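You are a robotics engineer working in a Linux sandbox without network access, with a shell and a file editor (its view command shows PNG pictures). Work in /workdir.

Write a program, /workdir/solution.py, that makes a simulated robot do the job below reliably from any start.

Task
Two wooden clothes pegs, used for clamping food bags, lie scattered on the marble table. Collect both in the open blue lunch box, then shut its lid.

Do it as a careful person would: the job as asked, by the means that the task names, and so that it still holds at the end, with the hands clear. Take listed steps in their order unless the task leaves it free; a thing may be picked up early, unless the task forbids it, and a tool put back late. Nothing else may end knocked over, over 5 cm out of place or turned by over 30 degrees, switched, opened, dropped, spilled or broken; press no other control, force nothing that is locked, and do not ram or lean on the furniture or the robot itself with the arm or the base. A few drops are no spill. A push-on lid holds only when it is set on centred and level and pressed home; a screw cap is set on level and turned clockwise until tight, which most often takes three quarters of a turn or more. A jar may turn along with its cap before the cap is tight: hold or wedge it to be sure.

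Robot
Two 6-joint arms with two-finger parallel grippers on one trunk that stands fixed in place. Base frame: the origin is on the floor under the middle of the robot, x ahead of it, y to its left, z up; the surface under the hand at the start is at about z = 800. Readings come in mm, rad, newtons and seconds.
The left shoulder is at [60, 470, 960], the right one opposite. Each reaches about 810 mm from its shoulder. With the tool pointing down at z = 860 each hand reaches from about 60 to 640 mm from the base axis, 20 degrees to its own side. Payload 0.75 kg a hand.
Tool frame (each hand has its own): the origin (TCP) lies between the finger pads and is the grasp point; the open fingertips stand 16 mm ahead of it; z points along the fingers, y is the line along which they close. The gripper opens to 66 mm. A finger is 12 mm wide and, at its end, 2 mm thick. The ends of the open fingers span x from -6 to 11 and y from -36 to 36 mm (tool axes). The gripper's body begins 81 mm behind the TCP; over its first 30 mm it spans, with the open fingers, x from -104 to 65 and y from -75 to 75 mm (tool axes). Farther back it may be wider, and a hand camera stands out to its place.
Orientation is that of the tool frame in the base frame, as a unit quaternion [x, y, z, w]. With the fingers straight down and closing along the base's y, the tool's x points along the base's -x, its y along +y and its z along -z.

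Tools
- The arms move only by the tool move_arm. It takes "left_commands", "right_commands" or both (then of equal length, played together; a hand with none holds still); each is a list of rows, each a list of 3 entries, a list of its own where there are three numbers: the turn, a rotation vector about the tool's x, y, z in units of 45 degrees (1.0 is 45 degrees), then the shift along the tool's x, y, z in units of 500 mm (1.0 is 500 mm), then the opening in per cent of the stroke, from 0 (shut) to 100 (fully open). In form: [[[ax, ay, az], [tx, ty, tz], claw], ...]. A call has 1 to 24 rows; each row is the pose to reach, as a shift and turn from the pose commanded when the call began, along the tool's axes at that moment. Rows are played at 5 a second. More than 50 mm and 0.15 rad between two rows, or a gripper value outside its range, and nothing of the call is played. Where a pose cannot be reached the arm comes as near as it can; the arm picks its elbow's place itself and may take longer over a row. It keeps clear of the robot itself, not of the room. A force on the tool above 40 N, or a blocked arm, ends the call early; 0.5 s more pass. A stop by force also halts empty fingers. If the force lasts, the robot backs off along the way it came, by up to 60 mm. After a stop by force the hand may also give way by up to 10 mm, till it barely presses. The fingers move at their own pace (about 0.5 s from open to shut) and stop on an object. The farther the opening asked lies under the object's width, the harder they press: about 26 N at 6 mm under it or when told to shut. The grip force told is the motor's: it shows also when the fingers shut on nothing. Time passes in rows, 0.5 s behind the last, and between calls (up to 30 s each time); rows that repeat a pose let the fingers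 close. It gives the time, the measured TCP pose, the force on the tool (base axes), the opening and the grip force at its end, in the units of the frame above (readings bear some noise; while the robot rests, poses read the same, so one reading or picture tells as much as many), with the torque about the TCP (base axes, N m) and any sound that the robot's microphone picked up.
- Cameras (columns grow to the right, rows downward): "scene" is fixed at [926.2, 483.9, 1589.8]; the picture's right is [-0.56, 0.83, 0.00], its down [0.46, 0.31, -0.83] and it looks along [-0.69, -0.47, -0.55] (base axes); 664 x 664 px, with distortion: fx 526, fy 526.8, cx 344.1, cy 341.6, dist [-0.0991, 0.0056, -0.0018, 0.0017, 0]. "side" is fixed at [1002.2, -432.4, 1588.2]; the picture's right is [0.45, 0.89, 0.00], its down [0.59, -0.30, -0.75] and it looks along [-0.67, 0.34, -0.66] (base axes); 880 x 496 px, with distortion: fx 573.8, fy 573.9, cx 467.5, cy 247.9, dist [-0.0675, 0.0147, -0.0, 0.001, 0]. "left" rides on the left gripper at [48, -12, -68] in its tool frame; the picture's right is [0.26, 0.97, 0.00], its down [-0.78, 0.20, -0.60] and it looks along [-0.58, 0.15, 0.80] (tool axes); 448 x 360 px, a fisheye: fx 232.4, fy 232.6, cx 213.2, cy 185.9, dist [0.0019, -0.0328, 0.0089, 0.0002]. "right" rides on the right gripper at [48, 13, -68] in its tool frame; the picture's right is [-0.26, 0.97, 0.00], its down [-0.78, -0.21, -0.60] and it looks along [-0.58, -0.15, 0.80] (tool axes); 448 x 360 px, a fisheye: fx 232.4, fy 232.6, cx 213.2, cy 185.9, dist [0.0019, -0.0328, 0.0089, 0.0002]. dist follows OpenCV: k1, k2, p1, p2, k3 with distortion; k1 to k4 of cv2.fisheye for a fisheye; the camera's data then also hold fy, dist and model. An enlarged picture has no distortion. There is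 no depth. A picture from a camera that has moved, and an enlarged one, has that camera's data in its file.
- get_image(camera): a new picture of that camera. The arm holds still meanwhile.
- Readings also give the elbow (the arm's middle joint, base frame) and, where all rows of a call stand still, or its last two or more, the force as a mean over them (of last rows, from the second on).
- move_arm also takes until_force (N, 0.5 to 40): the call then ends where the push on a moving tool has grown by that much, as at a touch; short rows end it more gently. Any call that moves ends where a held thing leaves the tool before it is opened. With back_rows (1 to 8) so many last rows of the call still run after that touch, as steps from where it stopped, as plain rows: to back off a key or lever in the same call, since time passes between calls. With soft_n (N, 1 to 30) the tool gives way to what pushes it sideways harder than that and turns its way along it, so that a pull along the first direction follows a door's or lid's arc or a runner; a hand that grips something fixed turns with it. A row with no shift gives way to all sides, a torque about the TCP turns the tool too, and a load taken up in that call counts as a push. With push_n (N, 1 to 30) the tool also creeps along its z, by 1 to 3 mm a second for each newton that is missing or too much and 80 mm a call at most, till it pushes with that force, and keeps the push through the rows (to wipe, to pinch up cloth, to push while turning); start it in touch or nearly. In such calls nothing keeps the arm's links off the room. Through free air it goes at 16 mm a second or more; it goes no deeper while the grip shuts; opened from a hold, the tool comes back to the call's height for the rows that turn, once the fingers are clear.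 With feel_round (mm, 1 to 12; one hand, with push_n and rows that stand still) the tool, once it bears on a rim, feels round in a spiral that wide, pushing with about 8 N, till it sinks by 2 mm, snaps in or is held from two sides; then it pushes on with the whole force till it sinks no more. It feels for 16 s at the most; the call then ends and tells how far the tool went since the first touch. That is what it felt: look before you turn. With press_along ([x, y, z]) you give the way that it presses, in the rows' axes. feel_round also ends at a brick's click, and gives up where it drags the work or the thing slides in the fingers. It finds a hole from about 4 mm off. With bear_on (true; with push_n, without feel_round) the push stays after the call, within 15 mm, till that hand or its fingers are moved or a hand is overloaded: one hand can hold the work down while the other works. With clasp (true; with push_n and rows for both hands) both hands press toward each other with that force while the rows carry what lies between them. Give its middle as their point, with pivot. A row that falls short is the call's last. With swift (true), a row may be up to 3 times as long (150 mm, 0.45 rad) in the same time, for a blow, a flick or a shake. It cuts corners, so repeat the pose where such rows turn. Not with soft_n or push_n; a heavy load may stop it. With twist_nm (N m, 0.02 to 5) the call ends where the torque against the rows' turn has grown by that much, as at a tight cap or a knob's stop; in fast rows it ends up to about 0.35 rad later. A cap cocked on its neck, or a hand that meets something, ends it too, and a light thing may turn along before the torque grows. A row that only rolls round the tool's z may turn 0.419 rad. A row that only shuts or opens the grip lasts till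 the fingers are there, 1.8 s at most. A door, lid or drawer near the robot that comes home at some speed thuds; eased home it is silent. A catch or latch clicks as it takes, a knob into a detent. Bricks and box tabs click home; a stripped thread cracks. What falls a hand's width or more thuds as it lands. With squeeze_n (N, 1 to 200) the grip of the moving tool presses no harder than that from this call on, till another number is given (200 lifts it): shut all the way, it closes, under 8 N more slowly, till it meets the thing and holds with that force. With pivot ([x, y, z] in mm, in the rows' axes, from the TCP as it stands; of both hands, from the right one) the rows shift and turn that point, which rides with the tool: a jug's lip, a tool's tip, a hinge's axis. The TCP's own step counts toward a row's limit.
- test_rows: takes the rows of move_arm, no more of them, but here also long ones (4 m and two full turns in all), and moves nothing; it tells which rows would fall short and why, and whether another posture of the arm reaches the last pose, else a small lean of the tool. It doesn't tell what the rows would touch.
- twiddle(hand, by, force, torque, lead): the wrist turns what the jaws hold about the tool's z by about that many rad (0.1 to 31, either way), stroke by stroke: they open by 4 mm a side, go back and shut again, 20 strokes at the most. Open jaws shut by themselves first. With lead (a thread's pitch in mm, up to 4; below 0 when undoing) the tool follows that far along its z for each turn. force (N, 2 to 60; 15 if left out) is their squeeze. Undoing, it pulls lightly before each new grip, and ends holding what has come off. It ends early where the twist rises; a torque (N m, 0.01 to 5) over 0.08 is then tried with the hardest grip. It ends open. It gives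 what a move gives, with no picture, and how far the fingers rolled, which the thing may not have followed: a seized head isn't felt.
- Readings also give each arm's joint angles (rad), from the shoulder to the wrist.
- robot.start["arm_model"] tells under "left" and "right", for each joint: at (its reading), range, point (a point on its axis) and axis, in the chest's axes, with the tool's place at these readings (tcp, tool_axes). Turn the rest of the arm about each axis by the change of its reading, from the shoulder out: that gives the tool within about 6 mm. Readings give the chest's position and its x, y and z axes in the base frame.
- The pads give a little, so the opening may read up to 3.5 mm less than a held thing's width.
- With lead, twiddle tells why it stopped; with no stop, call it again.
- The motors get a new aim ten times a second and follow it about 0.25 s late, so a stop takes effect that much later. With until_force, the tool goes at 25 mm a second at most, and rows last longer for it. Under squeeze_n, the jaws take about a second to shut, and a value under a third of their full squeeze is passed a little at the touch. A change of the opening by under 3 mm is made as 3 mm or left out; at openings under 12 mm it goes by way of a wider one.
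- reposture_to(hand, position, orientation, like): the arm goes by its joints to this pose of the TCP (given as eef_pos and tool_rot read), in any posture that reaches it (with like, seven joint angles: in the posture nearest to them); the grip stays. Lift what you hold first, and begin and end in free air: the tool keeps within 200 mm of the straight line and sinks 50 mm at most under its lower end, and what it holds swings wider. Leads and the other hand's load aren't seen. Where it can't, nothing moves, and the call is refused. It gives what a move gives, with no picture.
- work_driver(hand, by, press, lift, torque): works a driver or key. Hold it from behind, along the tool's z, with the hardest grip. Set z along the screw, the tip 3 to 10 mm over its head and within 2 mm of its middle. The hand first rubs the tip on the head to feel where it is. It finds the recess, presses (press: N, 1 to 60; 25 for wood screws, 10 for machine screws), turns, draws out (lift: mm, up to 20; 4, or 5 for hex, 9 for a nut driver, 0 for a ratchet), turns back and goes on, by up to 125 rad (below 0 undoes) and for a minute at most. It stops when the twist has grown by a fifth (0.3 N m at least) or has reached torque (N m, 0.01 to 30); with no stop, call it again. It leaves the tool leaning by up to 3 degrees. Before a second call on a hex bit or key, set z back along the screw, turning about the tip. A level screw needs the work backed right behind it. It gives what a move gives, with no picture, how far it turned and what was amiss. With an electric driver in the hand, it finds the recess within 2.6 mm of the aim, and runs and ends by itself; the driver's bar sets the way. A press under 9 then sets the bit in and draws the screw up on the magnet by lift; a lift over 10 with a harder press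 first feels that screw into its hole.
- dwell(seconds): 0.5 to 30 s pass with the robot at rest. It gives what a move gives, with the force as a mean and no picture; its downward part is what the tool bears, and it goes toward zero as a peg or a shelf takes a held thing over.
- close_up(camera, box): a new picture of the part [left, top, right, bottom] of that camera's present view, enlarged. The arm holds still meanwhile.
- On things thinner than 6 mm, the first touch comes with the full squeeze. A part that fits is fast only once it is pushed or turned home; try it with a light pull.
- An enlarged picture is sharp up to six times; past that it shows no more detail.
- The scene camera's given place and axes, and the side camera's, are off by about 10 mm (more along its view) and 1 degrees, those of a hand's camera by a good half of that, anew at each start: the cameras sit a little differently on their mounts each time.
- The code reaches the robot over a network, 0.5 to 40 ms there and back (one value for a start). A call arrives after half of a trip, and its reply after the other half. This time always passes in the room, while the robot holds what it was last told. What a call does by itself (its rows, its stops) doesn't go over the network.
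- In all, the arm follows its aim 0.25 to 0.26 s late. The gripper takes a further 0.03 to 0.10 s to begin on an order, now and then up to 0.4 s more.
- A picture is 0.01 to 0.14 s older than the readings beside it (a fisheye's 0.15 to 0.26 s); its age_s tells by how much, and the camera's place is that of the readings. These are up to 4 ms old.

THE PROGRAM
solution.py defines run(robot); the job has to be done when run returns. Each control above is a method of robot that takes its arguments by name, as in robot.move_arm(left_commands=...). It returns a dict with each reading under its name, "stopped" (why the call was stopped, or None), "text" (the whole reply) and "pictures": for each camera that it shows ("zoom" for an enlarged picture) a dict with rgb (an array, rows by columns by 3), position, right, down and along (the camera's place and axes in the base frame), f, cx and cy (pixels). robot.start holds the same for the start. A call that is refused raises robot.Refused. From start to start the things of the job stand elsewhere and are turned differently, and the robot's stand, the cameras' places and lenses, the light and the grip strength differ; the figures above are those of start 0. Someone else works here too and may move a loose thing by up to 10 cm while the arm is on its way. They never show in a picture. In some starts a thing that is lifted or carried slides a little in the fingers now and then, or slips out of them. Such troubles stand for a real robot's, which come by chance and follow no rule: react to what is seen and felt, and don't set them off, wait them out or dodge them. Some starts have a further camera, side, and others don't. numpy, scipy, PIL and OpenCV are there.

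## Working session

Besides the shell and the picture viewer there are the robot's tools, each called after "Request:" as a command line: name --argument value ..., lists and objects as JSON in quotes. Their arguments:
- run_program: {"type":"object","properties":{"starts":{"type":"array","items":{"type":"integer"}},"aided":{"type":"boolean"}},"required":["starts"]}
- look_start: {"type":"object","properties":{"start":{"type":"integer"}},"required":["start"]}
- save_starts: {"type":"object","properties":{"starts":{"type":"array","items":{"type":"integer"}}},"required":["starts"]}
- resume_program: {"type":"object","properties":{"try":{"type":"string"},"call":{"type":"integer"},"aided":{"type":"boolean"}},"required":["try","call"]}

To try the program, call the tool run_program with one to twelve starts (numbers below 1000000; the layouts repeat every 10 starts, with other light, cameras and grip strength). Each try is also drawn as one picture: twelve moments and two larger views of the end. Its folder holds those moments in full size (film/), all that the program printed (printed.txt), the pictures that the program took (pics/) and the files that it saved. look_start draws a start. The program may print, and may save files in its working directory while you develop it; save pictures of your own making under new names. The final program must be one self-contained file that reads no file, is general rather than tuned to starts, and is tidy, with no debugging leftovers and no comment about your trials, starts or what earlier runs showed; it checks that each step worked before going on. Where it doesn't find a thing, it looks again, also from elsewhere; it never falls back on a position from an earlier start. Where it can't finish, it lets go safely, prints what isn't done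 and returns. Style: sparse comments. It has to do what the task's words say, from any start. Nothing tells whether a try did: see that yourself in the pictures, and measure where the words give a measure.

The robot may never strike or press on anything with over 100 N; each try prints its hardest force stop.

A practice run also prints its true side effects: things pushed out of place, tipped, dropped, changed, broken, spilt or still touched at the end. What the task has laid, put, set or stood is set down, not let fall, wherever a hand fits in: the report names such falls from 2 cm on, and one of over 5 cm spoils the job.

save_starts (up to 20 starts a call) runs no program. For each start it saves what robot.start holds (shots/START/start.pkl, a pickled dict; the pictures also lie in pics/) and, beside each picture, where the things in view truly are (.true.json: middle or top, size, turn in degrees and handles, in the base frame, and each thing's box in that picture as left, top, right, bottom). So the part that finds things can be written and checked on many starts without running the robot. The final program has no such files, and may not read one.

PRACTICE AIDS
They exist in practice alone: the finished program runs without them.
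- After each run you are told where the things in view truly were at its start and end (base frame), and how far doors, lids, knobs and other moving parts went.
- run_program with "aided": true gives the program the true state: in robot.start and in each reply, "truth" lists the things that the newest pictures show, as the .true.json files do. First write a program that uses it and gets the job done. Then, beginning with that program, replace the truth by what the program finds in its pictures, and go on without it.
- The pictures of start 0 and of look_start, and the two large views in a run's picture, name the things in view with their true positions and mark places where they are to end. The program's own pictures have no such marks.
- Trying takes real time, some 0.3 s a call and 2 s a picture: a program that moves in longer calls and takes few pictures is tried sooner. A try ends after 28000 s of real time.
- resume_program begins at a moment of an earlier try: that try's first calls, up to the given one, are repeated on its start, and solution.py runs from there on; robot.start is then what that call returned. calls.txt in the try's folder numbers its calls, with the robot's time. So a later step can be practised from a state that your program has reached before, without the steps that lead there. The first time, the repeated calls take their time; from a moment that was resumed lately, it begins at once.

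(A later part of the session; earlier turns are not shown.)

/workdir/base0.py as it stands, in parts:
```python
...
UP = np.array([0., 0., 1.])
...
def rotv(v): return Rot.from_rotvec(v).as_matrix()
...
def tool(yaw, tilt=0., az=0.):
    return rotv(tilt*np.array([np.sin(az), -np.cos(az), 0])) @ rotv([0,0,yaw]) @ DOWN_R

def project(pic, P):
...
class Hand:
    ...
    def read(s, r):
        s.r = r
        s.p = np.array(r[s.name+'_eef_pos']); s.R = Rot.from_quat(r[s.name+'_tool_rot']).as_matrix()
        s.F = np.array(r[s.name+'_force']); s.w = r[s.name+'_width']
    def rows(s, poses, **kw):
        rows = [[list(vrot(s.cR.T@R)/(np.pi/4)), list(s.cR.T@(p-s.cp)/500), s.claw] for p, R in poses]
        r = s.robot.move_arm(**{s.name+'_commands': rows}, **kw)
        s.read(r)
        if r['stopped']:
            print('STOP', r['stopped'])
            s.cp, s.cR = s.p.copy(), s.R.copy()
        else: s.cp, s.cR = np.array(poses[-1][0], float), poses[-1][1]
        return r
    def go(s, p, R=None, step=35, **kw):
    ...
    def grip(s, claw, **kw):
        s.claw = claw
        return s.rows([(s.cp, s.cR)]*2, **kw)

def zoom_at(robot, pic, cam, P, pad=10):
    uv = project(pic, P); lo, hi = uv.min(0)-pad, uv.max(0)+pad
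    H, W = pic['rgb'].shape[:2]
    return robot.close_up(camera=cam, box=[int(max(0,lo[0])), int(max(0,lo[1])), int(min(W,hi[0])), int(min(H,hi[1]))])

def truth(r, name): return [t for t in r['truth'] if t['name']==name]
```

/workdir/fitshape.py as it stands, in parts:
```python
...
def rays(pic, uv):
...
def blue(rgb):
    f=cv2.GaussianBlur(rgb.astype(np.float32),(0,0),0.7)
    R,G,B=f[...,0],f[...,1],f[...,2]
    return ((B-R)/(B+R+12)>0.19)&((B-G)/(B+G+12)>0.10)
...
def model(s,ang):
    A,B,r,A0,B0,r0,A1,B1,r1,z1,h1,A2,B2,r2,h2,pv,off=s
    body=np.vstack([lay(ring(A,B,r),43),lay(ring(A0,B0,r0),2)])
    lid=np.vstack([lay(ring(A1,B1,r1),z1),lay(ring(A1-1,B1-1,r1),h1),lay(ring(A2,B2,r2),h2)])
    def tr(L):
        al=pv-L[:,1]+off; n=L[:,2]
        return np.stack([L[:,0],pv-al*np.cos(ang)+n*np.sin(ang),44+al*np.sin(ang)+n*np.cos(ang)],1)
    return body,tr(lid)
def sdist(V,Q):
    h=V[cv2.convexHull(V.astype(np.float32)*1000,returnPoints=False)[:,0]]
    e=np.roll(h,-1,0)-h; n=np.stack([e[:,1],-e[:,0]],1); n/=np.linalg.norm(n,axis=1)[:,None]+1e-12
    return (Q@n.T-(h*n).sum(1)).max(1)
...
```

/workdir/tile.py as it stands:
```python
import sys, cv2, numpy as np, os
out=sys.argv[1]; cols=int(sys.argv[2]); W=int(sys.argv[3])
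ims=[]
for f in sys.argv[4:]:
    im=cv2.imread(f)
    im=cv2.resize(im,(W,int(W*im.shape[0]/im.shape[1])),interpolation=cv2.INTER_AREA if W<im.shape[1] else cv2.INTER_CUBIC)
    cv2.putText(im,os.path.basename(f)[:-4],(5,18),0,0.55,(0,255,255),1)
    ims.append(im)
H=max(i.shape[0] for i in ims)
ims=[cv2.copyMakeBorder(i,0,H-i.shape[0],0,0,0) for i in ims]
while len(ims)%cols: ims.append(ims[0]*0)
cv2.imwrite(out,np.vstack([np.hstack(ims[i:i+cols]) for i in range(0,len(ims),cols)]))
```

View /workdir/v/a.png

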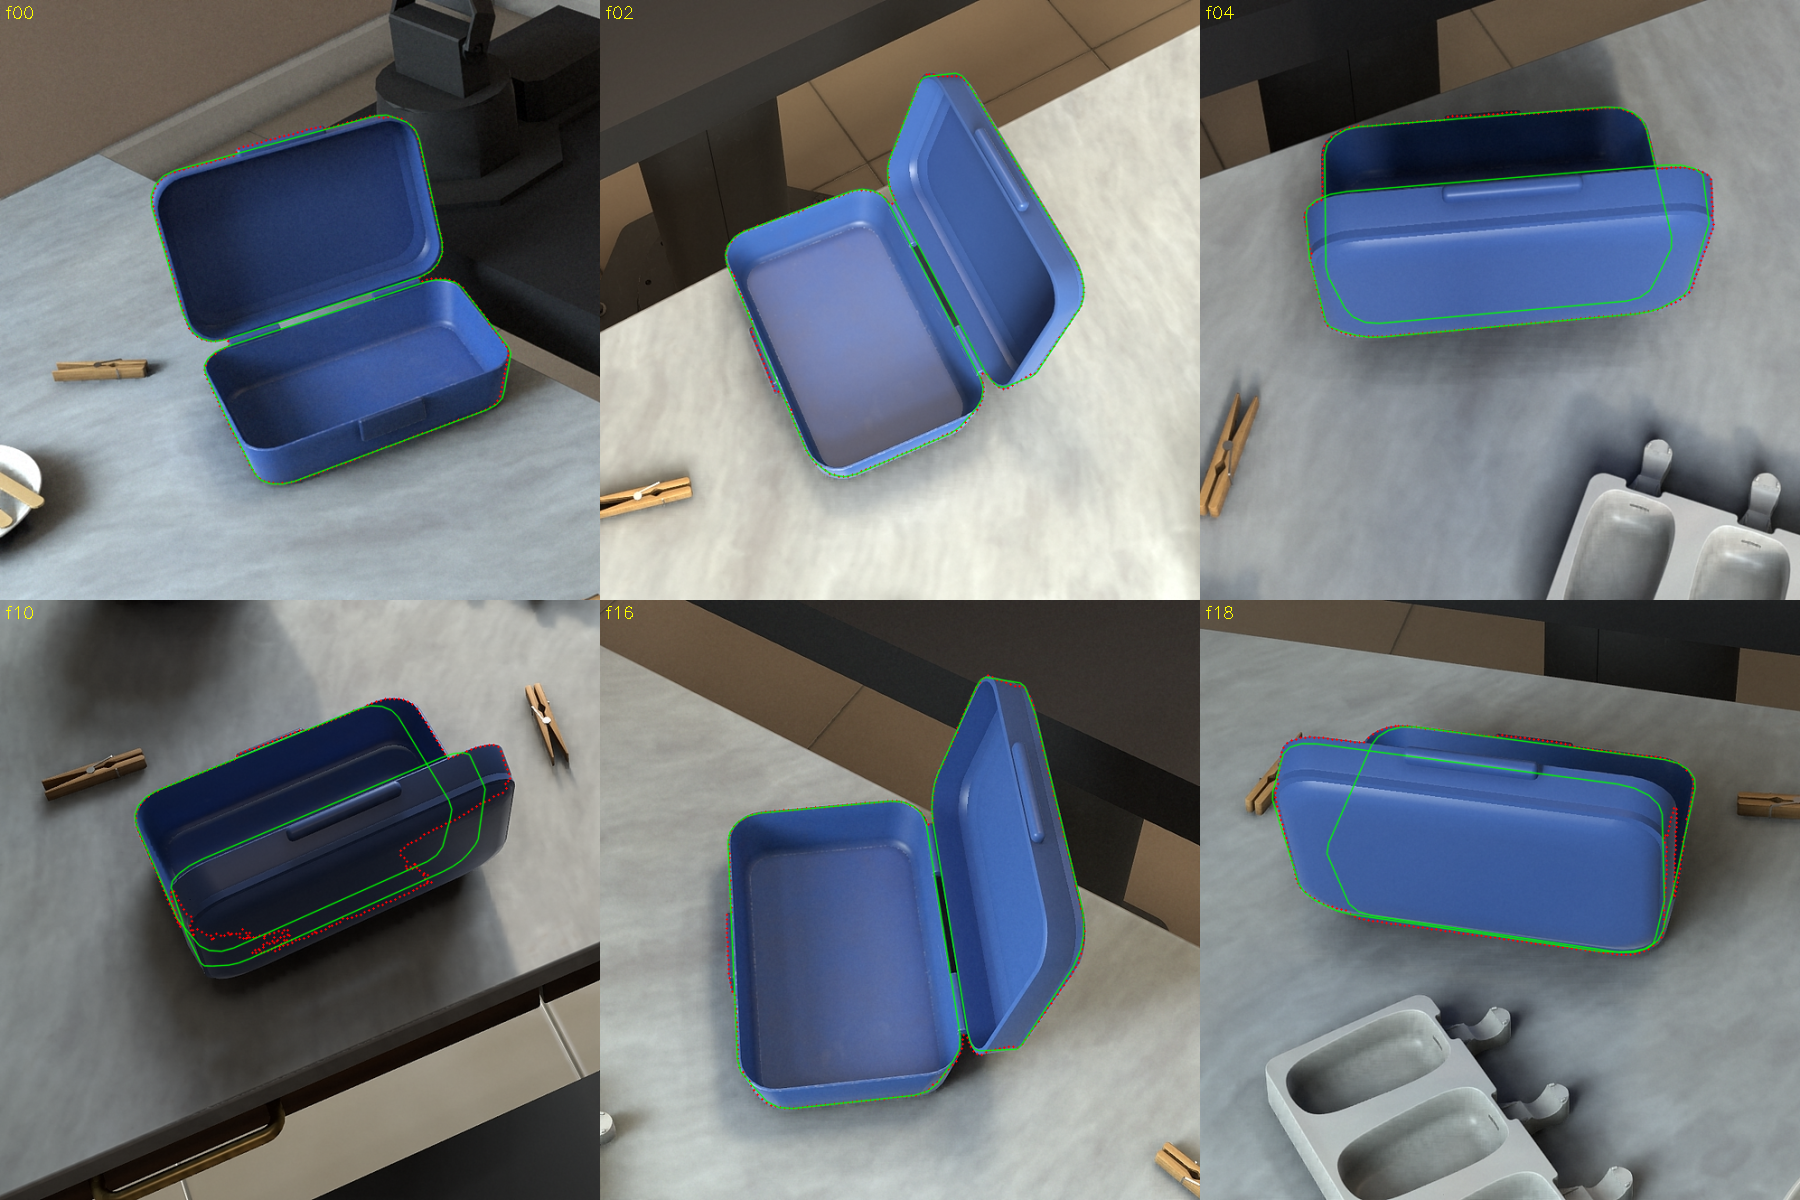

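```bash
cd /workdir; cat > handerr.py <<'E'
from fitshape import *
s0=np.array([105,69,23,99,61.5,22,105,68.5,23,1.5,25.5,93.5,57.5,21,33,71.3,1])
k=0
for d in sorted(glob.glob('runs/003_*')):
    s,log=pickle.load(open(d+'/log.pkl','rb'))
    b=truth(s,'lunch box')[0]; c=np.array(b['centre'][:2]+[800.]); ax=truth(s,'lunch box lid')[0]['axis']; yaw=np.radians(b['yaw'])
    for n,r in log:
        if n not in('left','right'): continue
        pic=r['pictures'][n]; rgb=pic['rgb']; m=blue(rgb).astype(np.uint8)
        cs,_=cv2.findContours(m,cv2.RETR_EXTERNAL,cv2.CHAIN_APPROX_NONE)
        cs=[x for x in cs if cv2.contourArea(x)>200]
        P=np.vstack(cs)[::2,0]
        dark=cv2.dilate(((rgb.max(2)<95)&(cv2.dilate(m,np.ones((3,3)))==0)).astype(np.uint8),np.ones((7,7)))
        unsure=(dark[P[:,1],P[:,0]]>0)|(P.min(1)<2)|(P[:,0]>445)|(P[:,1]>357)
        D=rays(pic,P); tcp=np.array(r[n+'_eef_pos'])
        a=D.mean(0); a/=np.linalg.norm(a); e1=np.cross(a,[1,0,0]); e1/=np.linalg.norm(e1); M=np.array([e1,np.cross(a,e1),a])
        Q=D@M.T; Q=Q[:,:2]/Q[:,2:]
        VW=[V@rotv([0,0,yaw]).T+c for V in model(s0,np.radians(105))]
        def seen(e): return [(W-tcp-e[:3])@rotv(e[3:])+tcp for W in VW]
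        def res(e):
            out=[]
            for W in seen(e):
                W=(W-pic['position'])@M.T; out.append(sdist(W[:,:2]/W[:,2:],Q))
            x=np.minimum(*out)*232-0.0
            return np.r_[np.where(unsure,np.maximum(x,0),x),e[:3]/20,e[3:]/0.1]
        e=np.zeros(6)
        for fs in(10,3,1): e=least_squares(res,e,loss='cauchy',f_scale=fs,x_scale=[1,1,1,.005,.005,.005]).x
        R=Rot.from_quat(r[n+'_tool_rot']).as_matrix()
        print(d[-1],n[0],'dp',e[:3].round(0),'rot base',np.degrees(e[3:]).round(1),'rot tool',np.degrees(R.T@e[3:]).round(1),'med',np.median(abs(res(e)[:-6][~unsure])).round(2),(~unsure).sum())
E
python3 handerr.py | awk 'NR<=65'
```

```text
Traceback (most recent call last):
  File "/workdir/handerr.py", line 15, in <module>
    D=rays(pic,P); tcp=np.array(r[n+'_eef_pos'])
                                ~^^^^^^^^^^^^^^
KeyError: 'right_eef_pos'
```

```bash
cd /workdir; python3 - <<'E'
import pickle
s,log=pickle.load(open('runs/003_start1/log.pkl','rb'))
print(list(log[-1][1]), log[-1][1]['text'])
for n in ('left','right'):
    from scipy.spatial.transform import Rotation as Rot
    import numpy as np
    for i in range(0,10,3):
        s=pickle.load(open(f'shots/{i}/start.pkl','rb'))
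        p=s['pictures'][n]; R=Rot.from_quat(s[n+'_tool_rot']).as_matrix()
        print(n,(R.T@(p['position']-s[n+'_eef_pos'])).round(1),(np.array([p['right'],p['down'],p['along']])@R).round(3).tolist())
E
python3 - <<'E'
import re
t=open('/workdir/handerr.py').read()
t=t.replace("tcp=np.array(r[n+'_eef_pos'])","p0=s['pictures'][n]; R0=Rot.from_quat(s[n+'_tool_rot']).as_matrix(); C0=np.array([p0['right'],p0['down'],p0['along']])@R0; R=np.array([pic['right'],pic['down'],pic['along']]).T@C0; tcp=pic['position']-R@R0.T@(p0['position']-s[n+'_eef_pos'])")
t=t.replace("        R=Rot.from_quat(r[n+'_tool_rot']).as_matrix()\n","")
open('/workdir/handerr.py','w').write(t)
E
python3 handerr.py | awk 'NR<=65'
```

```text
['stopped', 'text', 'taken', 'truth', 'pictures'] taken
left [ 48.1 -12.9 -66.4] [[0.255, 0.967, 0.001], [-0.775, 0.205, -0.598], [-0.579, 0.152, 0.801]]
left [ 47.9 -12.7 -66.8] [[0.255, 0.967, 0.0], [-0.777, 0.205, -0.596], [-0.576, 0.152, 0.803]]
left [ 47.7 -12.7 -66.8] [[0.255, 0.967, -0.001], [-0.776, 0.204, -0.597], [-0.577, 0.153, 0.802]]
left [ 48.  -12.3 -66.9] [[0.256, 0.967, 0.002], [-0.774, 0.206, -0.599], [-0.58, 0.152, 0.801]]
right [ 47.1  12.6 -68. ] [[-0.257, 0.967, -0.0], [-0.775, -0.206, -0.598], [-0.577, -0.153, 0.802]]
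right [ 47.3  12.3 -67.8] [[-0.255, 0.967, -0.001], [-0.776, -0.205, -0.597], [-0.577, -0.152, 0.802]]
right [ 47.3  12.2 -67.7] [[-0.258, 0.966, 0.0], [-0.775, -0.207, -0.597], [-0.576, -0.154, 0.802]]
right [ 47.4  12.1 -67.9] [[-0.256, 0.967, 0.0], [-0.774, -0.205, -0.599], [-0.579, -0.154, 0.801]]
0 r dp [-6. -2.  3.] rot base [ 4.5 -1.1  1.2] rot tool [-3.3 -3.3 -1.2] med 0.35 196
0 r dp [-3. -4.  2.] rot base [ 4.8 -0.7  1.4] rot tool [ 0.2 -4.9 -1.4] med 0.41 160
0 r dp [-10.   3.   3.] rot base [ 3.7 -1.9  1.1] rot tool [-4.1 -0.6 -1.1] med 0.33 207
0 r dp [-9. -2.  4.] rot base [ 4.2 -1.3  0.6] rot tool [-2.9 -3.4  0.3] med 0.45 200
0 r dp [ -0. -11.  28.] rot base [2.2 1.5 3.1] rot tool [-3.9  0.1 -1.1] med 3.41 164
1 l dp [-18.  18.  14.] rot base [ 0.4 -3.2 -2.3] rot tool [-2.8 -1.6  2.4] med 0.66 189
1 l dp [-2. 15. 17.] rot base [ 1.1 -0.5 -2.7] rot tool [-1.2 -0.5  2.7] med 0.57 218
1 l dp [-5. 21. 13.] rot base [-1.1 -1.4 -2.7] rot tool [-1.6 -0.7  2.7] med 0.55 197
1 l dp [ 6. 14. 25.] rot base [ 2.4  0.1 -3.1] rot tool [-0.5  2.   3.3] med 0.61 233
1 l dp [-61. -30.  21.] rot base [ 6.9 -5.3 11.4] rot tool [-13.2   2.5  -5. ] med 3.51 207
1 r dp [-6.  5. 17.] rot base [-1.8 -2.6  1.8] rot tool [ 3.1 -0.4 -1.8] med 0.31 201
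1 r dp [-3. -4. 17.] rot base [-1.  -1.4  2.1] rot tool [ 1.2  1.2 -2.1] med 0.42 228
1 r dp [ 0. 11. 18.] rot base [-3.1 -2.6  2. ] rot tool [ 3.  -2.8 -1.9] med 0.31 220
1 r dp [-8. -3. 10.] rot base [-1.8 -4.1  3.4] rot tool [ 3.2 -1.4 -4.5] med 0.43 227
1 r dp [-17.  -1.   9.] rot base [-2.9 -4.9  2.9] rot tool [ 3.1 -1.1 -5.5] med 0.52 178
2 l dp [ 1.  0. 34.] rot base [-1.1  4.7 -1.1] rot tool [4.5 1.7 1. ] med 0.69 75
2 l dp [-13.   2.  30.] rot base [-1.4  2.2 -1.3] rot tool [1.6 2.1 1.3] med 0.33 55
2 l dp [-1.  2. 34.] rot base [-1.2  4.4 -1.3] rot tool [ 3.8 -2.4  1.4] med 0.66 75
2 l dp [-5.  8. 24.] rot base [-2.7  4.2  0.5] rot tool [ 4.7  0.1 -1.9] med 0.43 79
2 l dp [24. 31. 16.] rot base [-4.9  8.2 -1.8] rot tool [ 8.9  0.5 -3.8] med 0.89 69
2 r dp [ 8. -2.  7.] rot base [ 1.2  2.1 -0.8] rot tool [-2.3  0.4  0.8] med 0.65 141
2 r dp [ 9. -8. -3.] rot base [2.5 1.8 2.3] rot tool [-1.3 -2.8 -2.3] med 0.99 153
2 r dp [13.  6.  9.] rot base [-0.5  2.5 -0.6] rot tool [0.6 2.5 0.6] med 0.7 175
2 r dp [  8. -14.  -4.] rot base [ 4.2  2.2 -0.1] rot tool [-4.2 -1.8  1.3] med 0.7 78
2 r dp [ 11. -16.  -4.] rot base [4.1 2.1 1.2] rot tool [-4.2 -1.8  1.4] med 0.87 101
3 l dp [-5.  3.  9.] rot base [-0.4  0.2  1.3] rot tool [ 0.4 -0.2 -1.3] med 0.34 149
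3 l dp [-8. -2.  9.] rot base [0.5 0.4 1. ] rot tool [-0.4  0.5 -1. ] med 0.35 166
3 l dp [-7. -1.  7.] rot base [-0.3 -0.6  1.8] rot tool [-0.7 -0.1 -1.8] med 0.42 121
3 l dp [-21.   4.  -1.] rot base [-1.6 -1.5  4. ] rot tool [-1.6 -2.1 -3.8] med 0.5 108
3 l dp [-11.   9.   5.] rot base [-1.   0.5  2.8] rot tool [-0.8 -0.6 -2.8] med 0.5 102
3 r dp [  0. -10.  -1.] rot base [-0.9 -1.8 -1.5] rot tool [ 2.1 -0.2  1.5] med 0.45 191
3 r dp [-1. -9. -1.] rot base [-1.3 -1.6 -1.7] rot tool [1.1 1.8 1.7] med 0.4 208
3 r dp [ 1. -6.  1.] rot base [-1.9 -2.3 -1.3] rot tool [ 2.2 -2.   1.3] med 0.41 193
3 r dp [ 26. -14.   2.] rot base [-1.1  1.2  3.2] rot tool [-1.4  1.6 -2.9] med 0.94 140
3 r dp [32.  5.  7.] rot base [-7.6  6.5  3.3] rot tool [-3.2  9.9 -1.9] med 2.0 133
4 l dp [-15.  -7.   4.] rot base [ 3.1 -5.1  0.7] rot tool [-5.9 -0.9 -0.7] med 0.49 120
4 l dp [-3. -4.  6.] rot base [ 2.8 -3.1 -0.5] rot tool [-2.7 -3.2  0.6] med 0.36 75
4 l dp [-6.  5.  3.] rot base [ 1.  -3.4 -0.4] rot tool [-3.2  1.7  0.4] med 0.34 115
4 l dp [-16.  -5.  -3.] rot base [ 3.6 -6.2 -0.2] rot tool [-6.7 -1.2  2.2] med 0.8 91
4 l dp [ 42. -29.  35.] rot base [ 7.3  6.2 -0.5] rot tool [0.3 9.5 0.4] med 1.06 72
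4 r dp [-2. -1. -4.] rot base [ 4.6 -0.1  1.9] rot tool [-2.1 -4.1 -1.8] med 0.49 122
4 r dp [-5. -1. -3.] rot base [5.1 0.7 0.8] rot tool [ 1.3 -5.  -0.8] med 0.46 107
4 r dp [ 66. -16. -15.] rot base [8.  8.2 5.6] rot tool [-9.4  6.6 -5.5] med 1.97 133
4 r dp [48. -6.  6.] rot base [5.4 7.3 6.3] rot tool [-10.3  -1.3  -3.7] med 0.99 123
4 r dp [-4. -1.  2.] rot base [ 4.5 -0.9  0.6] rot tool [-1.4 -4.4  0.2] med 0.48 132
5 l dp [-6.  1. 14.] rot base [-2.8  0.6  1.8] rot tool [ 2.6 -1.3 -1.8] med 0.38 145
5 l dp [-5.  2. 15.] rot base [-3.3  0.9  1.5] rot tool [ 3.1  1.5 -1.5] med 0.41 143
5 l dp [-5.  2. 13.] rot base [-3.   0.4  1.8] rot tool [ 0.3 -3.  -1.8] med 0.44 139
5 l dp [-6. -1. 14.] rot base [-2.9  1.6  3. ] rot tool [ 2.3 -0.7 -3.8] med 0.44 112
5 l dp [-8. 20. 11.] rot base [-5.2  1.7  0.8] rot tool [ 3.8 -2.1 -3.5] med 0.73 135
5 r dp [  1. -18. -13.] rot base [ 1.3 -2.6  1.5] rot tool [ 1.6 -2.5 -1.5] med 0.36 98
5 r dp [  5. -14.  -5.] rot base [ 0.3 -1.   0.7] rot tool [ 1.1  0.1 -0.7] med 0.33 106
5 r dp [ 25. -39. -62.] rot base [9.1 0.7 2.7] rot tool [-9.1 -0.6 -2.7] med 0.23 67
5 r dp [12. -7. -7.] rot base [ 0.3 -0.7  2. ] rot tool [-0.1 -0.7 -2.1] med 0.41 101
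5 r dp [-4. -2.  4.] rot base [-1.7 -1.9  2.1] rot tool [ 1.   0.5 -3.1] med 0.26 84
6 l dp [-10.   2.  15.] rot base [-1.7 -4.5 -2.4] rot tool [-3.2 -3.6  2.4] med 0.57 175
6 l dp [-55.  20.  -6.] rot base [ -5.5 -12.3  -0.8] rot tool [  2.9 -13.2   0.8] med 0.97 148
6 l dp [ 0. -0. 16.] rot base [-1.6 -3.5 -2.8] rot tool [-3.8 -0.   2.8] med 0.73 147
6 l dp [-8. -0. 16.] rot base [-0.9 -4.9 -2.9] rot tool [-3.  -3.1  3.9] med 0.83 213
6 l dp [-10.   9.  13.] rot base [-1.6 -5.4 -4. ] rot tool [-1.2 -3.9  5.6] med 0.5 176
6 r dp [-4.  9.  7.] rot base [ 1.1 -2.2 -1.1] rot tool [ 0.9 -2.2  1.1] med 0.42 219
6 r dp [-12.   7.   6.] rot base [ 1.8 -2.  -0.8] rot tool [ 2.2 -1.4  0.9] med 0.46 162
6 r dp [-1.  2.  6.] rot base [ 0.8 -2.3 -1.1] rot tool [-0.9 -2.3  1.2] med 0.43 231
6 r dp [-1.  0.  8.] rot base [ 2.1 -1.1 -0.1] rot tool [-0.5 -2.3  0.2] med 0.6 178
6 r dp [ 4.  3. 16.] rot base [0.5 0.6 0.4] rot tool [-0.8  0.1  0.1] med 0.66 137
```

```bash
cd /workdir; cat > exp.py <<'E'
def run(robot):
    s = robot.start
    h = Hand(robot,'right'); log=[]
    cam=s['pictures']['scene']
    p=np.array([560,-430,1050.])
    d=p-cam['position']; d/=np.linalg.norm(d)
    z=np.array([1,0,0.]); z-=d*(z@d); z/=np.linalg.norm(z)
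    h.go([400,-450,1100])
    for x,claws in ((d,(100,0)),(np.cross(d,z),(100,))):
        R=np.stack([x,np.cross(z,x),z],1)
        h.go(p,R)
        for c in claws:
            h.grip(c); robot.dwell(seconds=1)
            r=zoom_at(robot,cam,'scene',[h.p+h.R@[a,b,cc] for a in(-110,110) for b in(-110,110) for cc in(30,-290)],0)
            log.append((r['pictures']['zoom'],h.p,h.R))
    h.grip(100)
    h.go([280,-470,1130],tool(0))
    pickle.dump(log,open('log.pkl','wb'))
    b = truth(s,'lunch box')[0]
    c = np.array(b['centre']); c[2]=800
    yaw = np.radians(b['yaw']); u=np.array([np.cos(yaw),np.sin(yaw),0]); v=np.cross(UP,u)
    l=Hand(robot,'left'); l.go([280,470,1130])
    piv=c+71.3*v+44*UP
    def pt(a,al,n,uu=0):
        a=np.radians(a); return piv+al*(-np.cos(a)*v+np.sin(a)*UP)+n*(np.sin(a)*v+np.cos(a)*UP)+uu*u
    S=np.array([60,-470,0]); az=np.arctan2(*(c-S)[1::-1])
    R=tool(np.arctan2(v[1],v[0]),0.3,az)
    h.grip(0)
    def show(tag,r):
        robot.get_image(camera='scene') if tag in (75,45,0) else None
        l=truth(r,'lunch box lid'); b=truth(r,'lunch box')
        print(tag,h.p.round(0),(h.cp-h.p).round(0),h.F,l and l[0]['now'],b and (b[0]['centre'],b[0]['yaw'],b[0]['tilt']),[x for x in r['text'].split('\n') if 'sound' in x or 'click' in x or 'thud' in x])
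    p0=pt(105,110,55,20)-16*R[:,2]
    h.go([p0[0],p0[1],1060],R); show('over',h.go(p0,step=20))
    for a in range(100,-1,-5):
        show(a,h.go(pt(a,110,40,20)-16*R[:,2],step=5))
    for n in range(36,8,-4):
        r=h.go(pt(0,110,n,20)-16*R[:,2],step=2); show(('n',n),r)
    print(r['text'])
    show('up',h.go(h.cp+[0,0,120]))
    h.go([280,-470,1130],tool(0))
    P = [c+a*u*115+bb*v+z*UP for a in(-1,1) for bb,z in ((-80,0),(-80,85),(80,0),(80,85))]
    for cam in ('scene','side'): zoom_at(robot,s['pictures'][cam],cam,P,15)
E
cat base0.py exp.py > solution.py
```

```text
(no output)
```

Request:
run_program --starts '[6]' --aided true

```text
start 6: the program ran to its end; ended at 63 s after 53 calls; force stops 0; side effects: none; picture: runs/004_start6/film.png
truly, at the start (base frame, mm): clothes peg middle [468.0, 72.0, 805.0], turned -23.0 degrees; lunch box middle [367.0, -124.0, 821.0], turned -50.0 degrees; clothes peg middle [289.0, -427.0, 805.0], turned 162.0 degrees; lunch box lid middle [452.0, -51.0, 910.0], turned to 105.0 degrees (shut 0.0, open 105.0); lolly stick middle [564.0, -335.0, 821.0], turned -87.0 degrees; lolly stick middle [584.0, -335.0, 821.0], turned -92.0 degrees; lolly stick middle [605.0, -335.0, 821.0], turned -88.0 degrees; saucer middle [595.0, -335.0, 810.0], turned -90.0 degrees; lolly stick middle [626.0, -335.0, 821.0], turned -94.0 degrees; teaspoon middle [580.0, -470.0, 807.0], turned 5.0 degrees
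truly, at the end (base frame, mm): clothes peg middle [468.0, 72.0, 805.0], turned -23.0 degrees; lunch box middle [367.0, -124.0, 821.0], turned -50.0 degrees; clothes peg middle [289.0, -427.0, 805.0], turned 162.0 degrees; lunch box lid middle [452.0, -51.0, 910.0], turned to 105.0 degrees (shut 0.0, open 105.0); dial middle [570.0, 520.0, 848.0], turned to 0.0 degrees (shut 0.0, open 355.0)
truly, parts that move: lunch box lid turns from 0 (shut) to 105 (open) degrees: 105 at the start, 105 to 105 on the way, 105 at the end; dial turns from 0 (shut) to 355 (open) degrees: 0 at the start, 0 to 0 on the way, 0 at the end
-184.  991.] [ 80.  50. -30.] [10.3 12.9  2.7] 105.0 ([367.0, -124.0, 821.0], -50.0, 0) []
35 [ 301. -191.  988.] [ 79.  51. -32.] [ 9.9 12.1  3.1] 105.0 ([367.0, -124.0, 821.0], -50.0, 0) []
30 [ 294. -198.  984.] [ 79.  53. -35.] [ 8.7 11.5  3.3] 105.0 ([367.0, -124.0, 821.0], -50.0, 0) []
25 [ 289. -205.  980.] [ 79.  55. -37.] [ 9.8 11.7  3.1] 105.0 ([367.0, -124.0, 821.0], -50.0, 0) []
20 [ 283. -212.  974.] [ 79.  57. -40.] [ 8.5 10.9  2.2] 105.0 ([367.0, -124.0, 821.0], -50.0, 0) []
15 [ 278. -218.  968.] [ 80.  59. -42.] [10.3 11.3  3.2] 105.0 ([367.0, -124.0, 821.0], -50.0, 0) []
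10 [ 273. -224.  962.] [ 80.  62. -44.] [ 9.5 10.3  2.3] 105.0 ([367.0, -124.0, 821.0], -50.0, 0) []
5 [ 269. -229.  955.] [ 81.  64. -46.] [10.4 10.3  0.7] 105.0 ([367.0, -124.0, 821.0], -50.0, 0) []
0 [ 264. -233.  947.] [ 83.  65. -48.] [ 8.6 11.   2.5] 105.0 ([367.0, -124.0, 821.0], -50.0, 0) []
('n', 36) [ 264. -234.  943.] [ 83.  67. -48.] [ 8.1 10.3  1.6] 105.0 ([367.0, -124.0, 821.0], -50.0, 0) []
('n', 32) [ 264. -235.  941.] [ 83.  67. -49.] [6.8 8.  2.9] 105.0 ([367.0, -124.0, 821.0], -50.0, 0) []
('n', 28) [ 262. -236.  937.] [ 85.  68. -50.] [6.8 7.6 3.3] 105.0 ([367.0, -124.0, 821.0], -50.0, 0) []
('n', 24) [ 262. -237.  934.] [ 86.  69. -50.] [5.5 7.7 2.6] 105.0 ([367.0, -124.0, 821.0], -50.0, 0) []
('n', 20) [ 262. -237.  932.] [ 85.  69. -52.] [5.  6.2 4.7] 105.0 ([367.0, -124.0, 821.0], -50.0, 0) []
('n', 16) [ 260. -238.  928.] [ 87.  70. -53.] [3.5 4.9 4.6] 105.0 ([367.0, -124.0, 821.0], -50.0, 0) []
('n', 12) [ 260. -239.  926.] [ 87.  71. -54.] [3.  4.2 4.9] 105.0 ([367.0, -124.0, 821.0], -50.0, 0) []
t: 59.5
left_eef_pos: [280.0, 473.1, 1128.4]
left_tool_rot: [0.0, 1.0, -0.006, -0.006]
left_force: [2.8, -0.6, 1.0]
left_wrist_torque: [0.04, -0.02, 0.02]
left_width: 65.9
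left_gripper_force: 0.0
left_joint angles: [-0.024, -0.422, 0.0, 1.758, 0.012, 1.82, -0.021]
left_elbow: [-9.1, 467.9, 1258.0]
right_eef_pos: [260.0, -238.6, 925.7]
right_tool_rot: [-0.413, 0.91, 0.033, 0.017]
right_force: [3.0, 4.2, 4.9]
right_wrist_torque: [-0.41, 0.29, 0.05]
right_width: 0.0
right_gripper_force: 23.2
right_joint angles: [0.827, -0.101, 0.0, 2.157, 0.056, 1.031, -0.056]
right_elbow: [80.0, -448.8, 1264.1]
right joints allow a turn about the tool's z of: [2.967, -2.967]
chest position: [0.0, -0.1, 960.0]
chest axes: [[1.0, 0.0, 0.0], [0.0, 1.0, 0.0], [0.0, 0.0, 1.0]]
up [ 278. -219. 1033.] [ 69.  51. -42.] [-4.1 -4.1 -7.4] 105.0 ([367.0, -124.0, 821.0], -50.0, 0) []
```

```bash
cd /workdir; head -8 runs/004_start6/printed.txt; head -24 runs/004_start6/calls.txt | tr '\n' ';'; cat > grid.py <<'E'
import pickle,sys
from base0 import *
log=pickle.load(open(sys.argv[1],'rb'))
for k,(pic,p,R) in enumerate(log):
    print(p,np.round(R.T@(pic['position']-p)))
    d=R.T@(pic['position']-p); ax=1 if abs(d[0])>abs(d[1]) else 0
    a,z=np.meshgrid(np.arange(-140,140,.4),np.arange(-290,50,.4))
    P=p+a[...,None]*R[:,ax]+z[...,None]*R[:,2]
    uv=project(pic,P).astype(np.float32)
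    im=cv2.remap(pic['rgb'][:,:,::-1].copy(),uv[...,0],uv[...,1],cv2.INTER_LINEAR)
    im=(255*(im/255.)**0.55).astype(np.uint8)
    for t in range(-140,140,20):
        x=int((t+140)/.4); cv2.line(im,(x,0),(x,2000),(0,200,0),1); cv2.putText(im,str(t),(x+1,12),0,.4,(0,0,255))
    for t in range(-280,50,20):
        y=int((t+290)/.4); cv2.line(im,(0,y),(2000,y),(0,200,0),1); cv2.putText(im,str(t),(0,y),0,.4,(0,0,255))
    cv2.imwrite(f'v/g{k}_{"xy"[ax]}.png',im)
E
rm -f v/g*; python3 grid.py runs/004_start6/log.pkl;  python3 tile.py v/a.png 3 660 v/g*.png
```

```text
over [395. -84. 940.] [99. 40. 12.] [16.7 18.3  1.7] 105.0 ([367.0, -124.0, 821.0], -50.0, 0) []
100 [382. -99. 956.] [94. 39.  5.] [16.  17.1  2.2] 105.0 ([367.0, -124.0, 821.0], -50.0, 0) []
95 [ 377. -104.  962.] [92. 39.  3.] [14.8 15.5  2.4] 105.0 ([367.0, -124.0, 821.0], -50.0, 0) []
90 [ 372. -110.  969.] [90. 38.  0.] [14.  16.1  2.2] 105.0 ([367.0, -124.0, 821.0], -50.0, 0) []
85 [ 367. -116.  975.] [88. 38. -3.] [14.2 14.9  1.8] 105.0 ([367.0, -124.0, 821.0], -50.0, 0) []
80 [ 361. -123.  981.] [86. 39. -6.] [14.4 15.2  1.5] 105.0 ([367.0, -124.0, 821.0], -50.0, 0) []
75 [ 354. -131.  985.] [86. 40. -9.] [12.8 15.4  3.7] 105.0 ([367.0, -124.0, 821.0], -50.0, 0) []
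70 [ 347. -138.  989.] [ 84.  41. -12.] [12.9 14.5  4.2] 105.0 ([367.0, -124.0, 821.0], -50.0, 0) []
1 1.4 s move_arm;2 4.1 s move_arm;3 5.0 s move_arm;4 6.5 s dwell;5 6.5 s close_up;6 7.9 s move_arm;7 9.4 s dwell;8 9.4 s close_up;9 12.6 s move_arm;10 13.9 s move_arm;11 15.4 s dwell;12 15.4 s close_up;13 16.4 s move_arm;14 19.7 s move_arm;15 22.8 s move_arm;16 24.1 s move_arm;17 27.4 s move_arm;18 29.1 s move_arm;19 30.6 s move_arm;20 31.8 s move_arm;21 32.9 s move_arm;22 34.0 s move_arm;23 35.1 s move_arm;24 36.2 s move_arm;[ 522.4 -436.4 1067.1] [-572.    1. -158.]
[ 522.6 -435.4 1066.3] [-573.    5. -159.]
[ 522.3 -434.9 1065. ] [  -4. -574. -160.]
```

View /workdir/v/a.png

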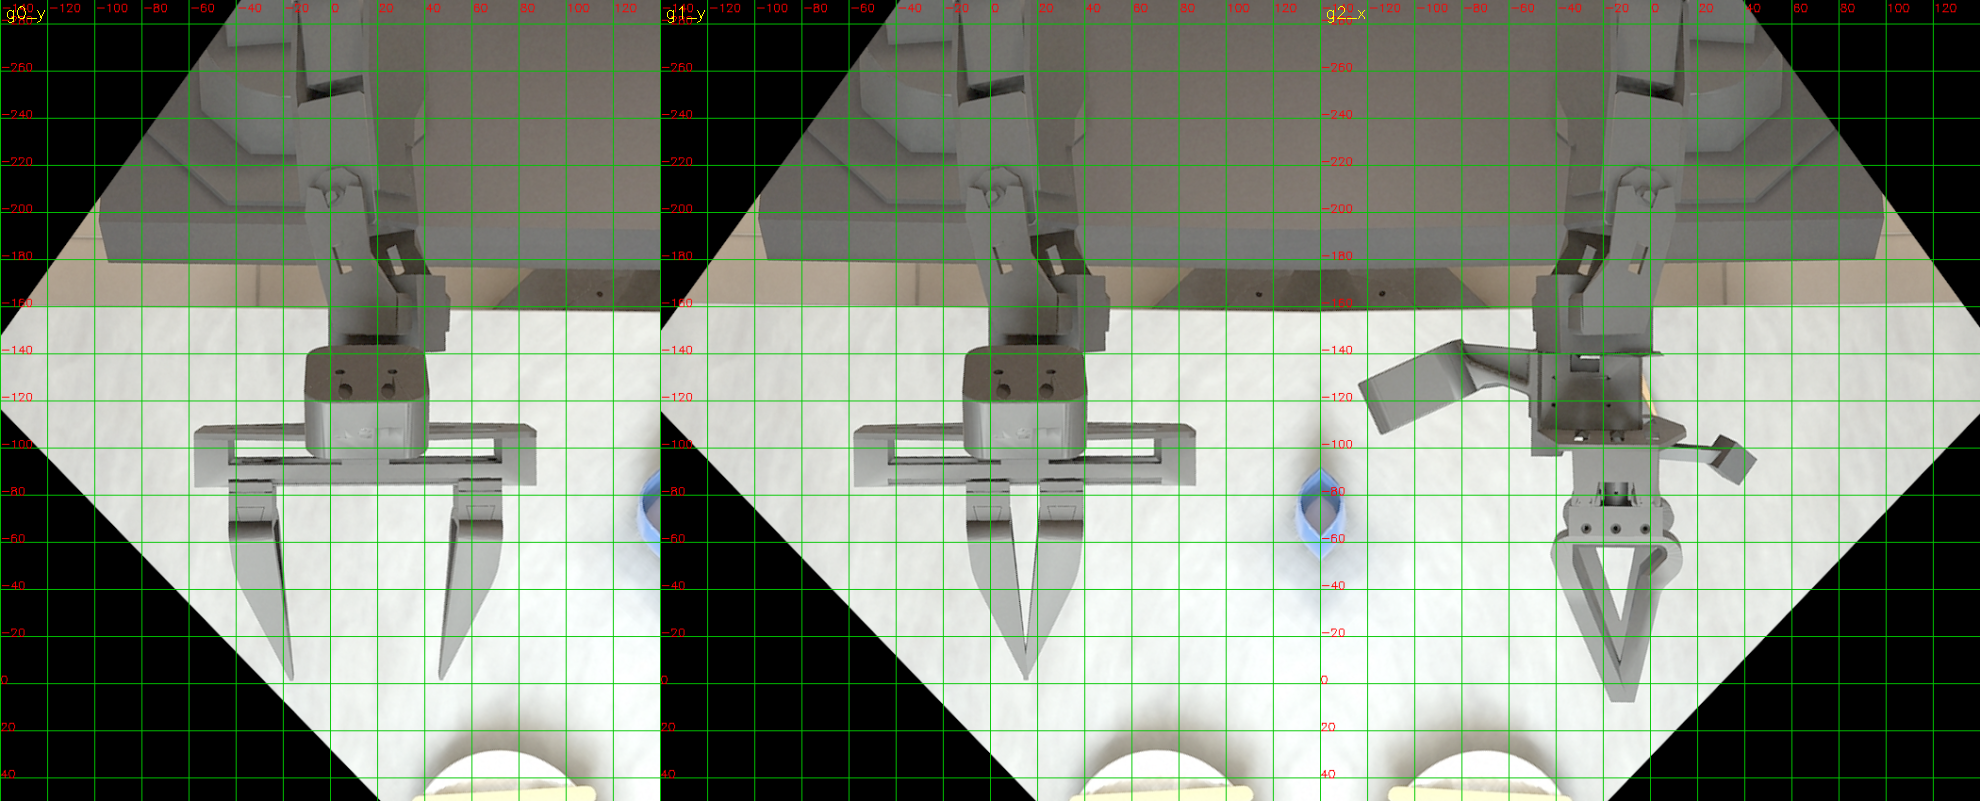

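```bash
cd /workdir; python3 - <<'E'
t=open('exp.py').read()
a=t.index("    cam=s['pictures']"); b=t.index("    b = truth(s")
t=t[:a]+t[b:]
t=t.replace("    print(r['text'])\n","").replace("0.3,az","0.45,az").replace("[x for x in r['text'].split('\\n') if 'sound' in x or 'click' in x or 'thud' in x]","extra(r)")
open('exp.py','w').write(t)
t=open('base0.py').read()
t=t.replace("        if r['stopped']:\n            print('STOP', r['stopped'])","        if r['stopped'] or 'short' in r['text']:\n            print('STOP', extra(r))")
t+='''
def extra(r): return [x for x in r['text'].split('\\n') if not x.startswith(('t:','left_','right_','chest','left joints','right joints'))]
'''
open('base0.py','w').write(t)
E
cat base0.py exp.py > solution.py
```

```text
(no output)
```

Request:
run_program --starts '[6]' --aided true

```text
start 6: the program ran to its end; ended at 43 s after 39 calls; force stops 0; side effects: none; picture: runs/005_start6/film.png
truly, at the start (base frame, mm): clothes peg middle [468.0, 72.0, 805.0], turned -23.0 degrees; lunch box middle [367.0, -124.0, 821.0], turned -50.0 degrees; clothes peg middle [289.0, -427.0, 805.0], turned 162.0 degrees; lunch box lid middle [452.0, -51.0, 910.0], turned to 105.0 degrees (shut 0.0, open 105.0); lolly stick middle [564.0, -335.0, 821.0], turned -87.0 degrees; lolly stick middle [584.0, -335.0, 821.0], turned -92.0 degrees; lolly stick middle [605.0, -335.0, 821.0], turned -88.0 degrees; saucer middle [595.0, -335.0, 810.0], turned -90.0 degrees; lolly stick middle [626.0, -335.0, 821.0], turned -94.0 degrees; teaspoon middle [580.0, -470.0, 807.0], turned 5.0 degrees
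truly, at the end (base frame, mm): clothes peg middle [468.0, 72.0, 805.0], turned -23.0 degrees; lunch box middle [334.0, -139.0, 822.0], turned -55.0 degrees; clothes peg middle [289.0, -427.0, 805.0], turned 162.0 degrees; lunch box lid middle [332.0, -141.0, 867.0], turned to -0.0 degrees (shut 0.0, open 105.0); dial middle [570.0, 520.0, 848.0], turned to 0.0 degrees (shut 0.0, open 355.0); lolly stick middle [564.0, -335.0, 821.0], turned -87.0 degrees
truly, parts that move: lunch box lid turns from 0 (shut) to 105 (open) degrees: 105 at the start, -0 to 105 on the way, -0 at the end; dial turns from 0 (shut) to 355 (open) degrees: 0 at the start, 0 to 0 on the way, 0 at the end
33.0, -139.0, 822.0], -54.0, 0) []
80 [448. -86. 960.] [-2.  0. 14.] [15.9 14.2  1.9] 87.3 ([333.0, -139.0, 822.0], -54.0, 0) []
75 [440. -93. 961.] [-2.  0. 14.] [14.6 13.5  2.2] 83.1 ([333.0, -139.0, 822.0], -54.0, 0) []
70 [432. -99. 962.] [-2. -0. 14.] [14.6 13.9  2.1] 79.0 ([333.0, -139.0, 822.0], -54.0, 0) []
65 [ 424. -105.  962.] [-2. -0. 13.] [14.6 12.8  0.9] 74.9 ([333.0, -139.0, 822.0], -54.0, 0) []
60 [ 416. -111.  962.] [-2. -0. 12.] [13.7 12.1  1.9] 70.7 ([333.0, -139.0, 822.0], -54.0, 0) []
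55 [ 409. -119.  960.] [-2.  0. 12.] [12.8 12.6  1.8] 2.7 ([333.0, -139.0, 822.0], -54.0, 0) []
50 [ 402. -125.  958.] [-3.  0. 11.] [14.3 12.2  0.7] 2.3 ([333.0, -139.0, 822.0], -54.0, 0) []
45 [ 394. -131.  954.] [-2.  0. 11.] [13.3 11.3  0.9] 2.3 ([333.0, -139.0, 822.0], -54.0, 0) []
40 [ 387. -137.  950.] [-2.  0.  9.] [13.  11.5  0.6] 2.3 ([333.0, -139.0, 822.0], -54.0, 0) []
35 [ 381. -142.  945.] [-2.  0.  9.] [12.8 10.8  1.1] 2.3 ([333.0, -139.0, 822.0], -54.0, 0) []
30 [ 374. -148.  940.] [-2.  1.  9.] [11.  11.   0.6] 2.3 ([333.0, -139.0, 822.0], -54.0, 0) []
25 [ 368. -152.  933.] [-2.  0.  8.] [11.5 11.   0.1] 2.3 ([333.0, -139.0, 822.0], -54.0, 0) []
20 [ 364. -157.  925.] [-2.  1.  9.] [11.8  9.7 -0.7] 2.3 ([333.0, -139.0, 822.0], -54.0, 0) []
15 [ 358. -161.  918.] [-2.  1.  8.] [11.8  9.7 -1.3] 2.3 ([333.0, -139.0, 822.0], -54.0, 0) []
10 [ 354. -165.  910.] [-2.  1.  7.] [10.9  9.2 -1.1] 2.3 ([333.0, -139.0, 822.0], -54.0, 0) []
5 [ 350. -168.  902.] [-2.  1.  5.] [10.9  9.5 -0.8] 2.3 ([333.0, -139.0, 822.0], -54.0, 0) []
0 [ 347. -170.  896.] [-2.  1.  2.] [9.4 6.8 0.7] 2.3 ([333.0, -139.0, 822.0], -54.0, 0) []
('n', 36) [ 348. -170.  896.] [-2.  1. -1.] [5.5 5.  4.6] 2.0 ([333.0, -139.0, 822.0], -54.0, 0) []
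('n', 32) [ 349. -168.  896.] [-3. -1. -5.] [2.9 1.  7.5] 2.3 ([334.0, -139.0, 822.0], -54.0, 0) []
('n', 28) [ 349. -169.  894.] [-3. -1. -8.] [-0.8  0.  10.8] 1.5 ([334.0, -139.0, 822.0], -54.0, 0) []
('n', 24) [ 350. -168.  892.] [ -4.  -2. -10.] [ 0.3  1.  14.3] -0.0 ([334.0, -138.0, 822.0], -54.0, 0) ['heard: click']
('n', 20) [ 350. -167.  892.] [ -5.  -3. -14.] [-0.7 -1.9 17.2] -0.0 ([336.0, -137.0, 822.0], -54.0, 0) []
('n', 16) [ 352. -165.  892.] [ -6.  -4. -18.] [-1.5 -1.6 21.9] -0.0 ([337.0, -135.0, 822.0], -54.0, 0) []
('n', 12) [ 353. -164.  892.] [ -7.  -5. -22.] [-1.4 -1.8 24.7] -0.0 ([338.0, -134.0, 821.0], -54.0, 0) []
up [ 346. -172.  978.] [-1.  2. 13.] [ 0.9 -1.4 -8.8] -0.0 ([334.0, -139.0, 822.0], -55.0, 0) []
```

```bash
cd /workdir; cat runs/005_start6/printed.txt | sed 's/\.0,/,/g' | cut -c1-250
```

```text
over [498. -44. 964.] [ -6.  -2. -14.] [18.9 15.8 16.5] 105.0 ([367, -124, 822.0], -50, 1) []
100 [479. -60. 956.] [-4. -1.  4.] [17.6 16.   7.7] 104.9 ([339, -135, 822.0], -54, 0) []
95 [472. -66. 956.] [-4. -1.  8.] [16.2 15.9  5.2] 103.8 ([333, -139, 822.0], -54, 0) []
90 [464. -72. 961.] [-3. -1.  8.] [15.9 15.7  5.7] 99.4 ([333, -139, 822.0], -54, 0) []
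85 [456. -79. 958.] [-3.  0. 13.] [15.9 14.9  1.9] 92.0 ([333, -139, 822.0], -54, 0) []
80 [448. -86. 960.] [-2.  0. 14.] [15.9 14.2  1.9] 87.3 ([333, -139, 822.0], -54, 0) []
75 [440. -93. 961.] [-2.  0. 14.] [14.6 13.5  2.2] 83.1 ([333, -139, 822.0], -54, 0) []
70 [432. -99. 962.] [-2. -0. 14.] [14.6 13.9  2.1] 79.0 ([333, -139, 822.0], -54, 0) []
65 [ 424. -105.  962.] [-2. -0. 13.] [14.6 12.8  0.9] 74.9 ([333, -139, 822.0], -54, 0) []
60 [ 416. -111.  962.] [-2. -0. 12.] [13.7 12.1  1.9] 70.7 ([333, -139, 822.0], -54, 0) []
55 [ 409. -119.  960.] [-2.  0. 12.] [12.8 12.6  1.8] 2.7 ([333, -139, 822.0], -54, 0) []
50 [ 402. -125.  958.] [-3.  0. 11.] [14.3 12.2  0.7] 2.3 ([333, -139, 822.0], -54, 0) []
45 [ 394. -131.  954.] [-2.  0. 11.] [13.3 11.3  0.9] 2.3 ([333, -139, 822.0], -54, 0) []
40 [ 387. -137.  950.] [-2.  0.  9.] [13.  11.5  0.6] 2.3 ([333, -139, 822.0], -54, 0) []
35 [ 381. -142.  945.] [-2.  0.  9.] [12.8 10.8  1.1] 2.3 ([333, -139, 822.0], -54, 0) []
30 [ 374. -148.  940.] [-2.  1.  9.] [11.  11.   0.6] 2.3 ([333, -139, 822.0], -54, 0) []
25 [ 368. -152.  933.] [-2.  0.  8.] [11.5 11.   0.1] 2.3 ([333, -139, 822.0], -54, 0) []
20 [ 364. -157.  925.] [-2.  1.  9.] [11.8  9.7 -0.7] 2.3 ([333, -139, 822.0], -54, 0) []
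15 [ 358. -161.  918.] [-2.  1.  8.] [11.8  9.7 -1.3] 2.3 ([333, -139, 822.0], -54, 0) []
10 [ 354. -165.  910.] [-2.  1.  7.] [10.9  9.2 -1.1] 2.3 ([333, -139, 822.0], -54, 0) []
5 [ 350. -168.  902.] [-2.  1.  5.] [10.9  9.5 -0.8] 2.3 ([333, -139, 822.0], -54, 0) []
0 [ 347. -170.  896.] [-2.  1.  2.] [9.4 6.8 0.7] 2.3 ([333, -139, 822.0], -54, 0) []
('n', 36) [ 348. -170.  896.] [-2.  1. -1.] [5.5 5.  4.6] 2.0 ([333, -139, 822.0], -54, 0) []
('n', 32) [ 349. -168.  896.] [-3. -1. -5.] [2.9 1.  7.5] 2.3 ([334, -139, 822.0], -54, 0) []
('n', 28) [ 349. -169.  894.] [-3. -1. -8.] [-0.8  0.  10.8] 1.5 ([334, -139, 822.0], -54, 0) []
('n', 24) [ 350. -168.  892.] [ -4.  -2. -10.] [ 0.3  1.  14.3] -0.0 ([334, -138, 822.0], -54, 0) ['heard: click']
('n', 20) [ 350. -167.  892.] [ -5.  -3. -14.] [-0.7 -1.9 17.2] -0.0 ([336, -137, 822.0], -54, 0) []
('n', 16) [ 352. -165.  892.] [ -6.  -4. -18.] [-1.5 -1.6 21.9] -0.0 ([337, -135, 822.0], -54, 0) []
('n', 12) [ 353. -164.  892.] [ -7.  -5. -22.] [-1.4 -1.8 24.7] -0.0 ([338, -134, 821.0], -54, 0) []
up [ 346. -172.  978.] [-1.  2. 13.] [ 0.9 -1.4 -8.8] -0.0 ([334, -139, 822.0], -55, 0) []
```

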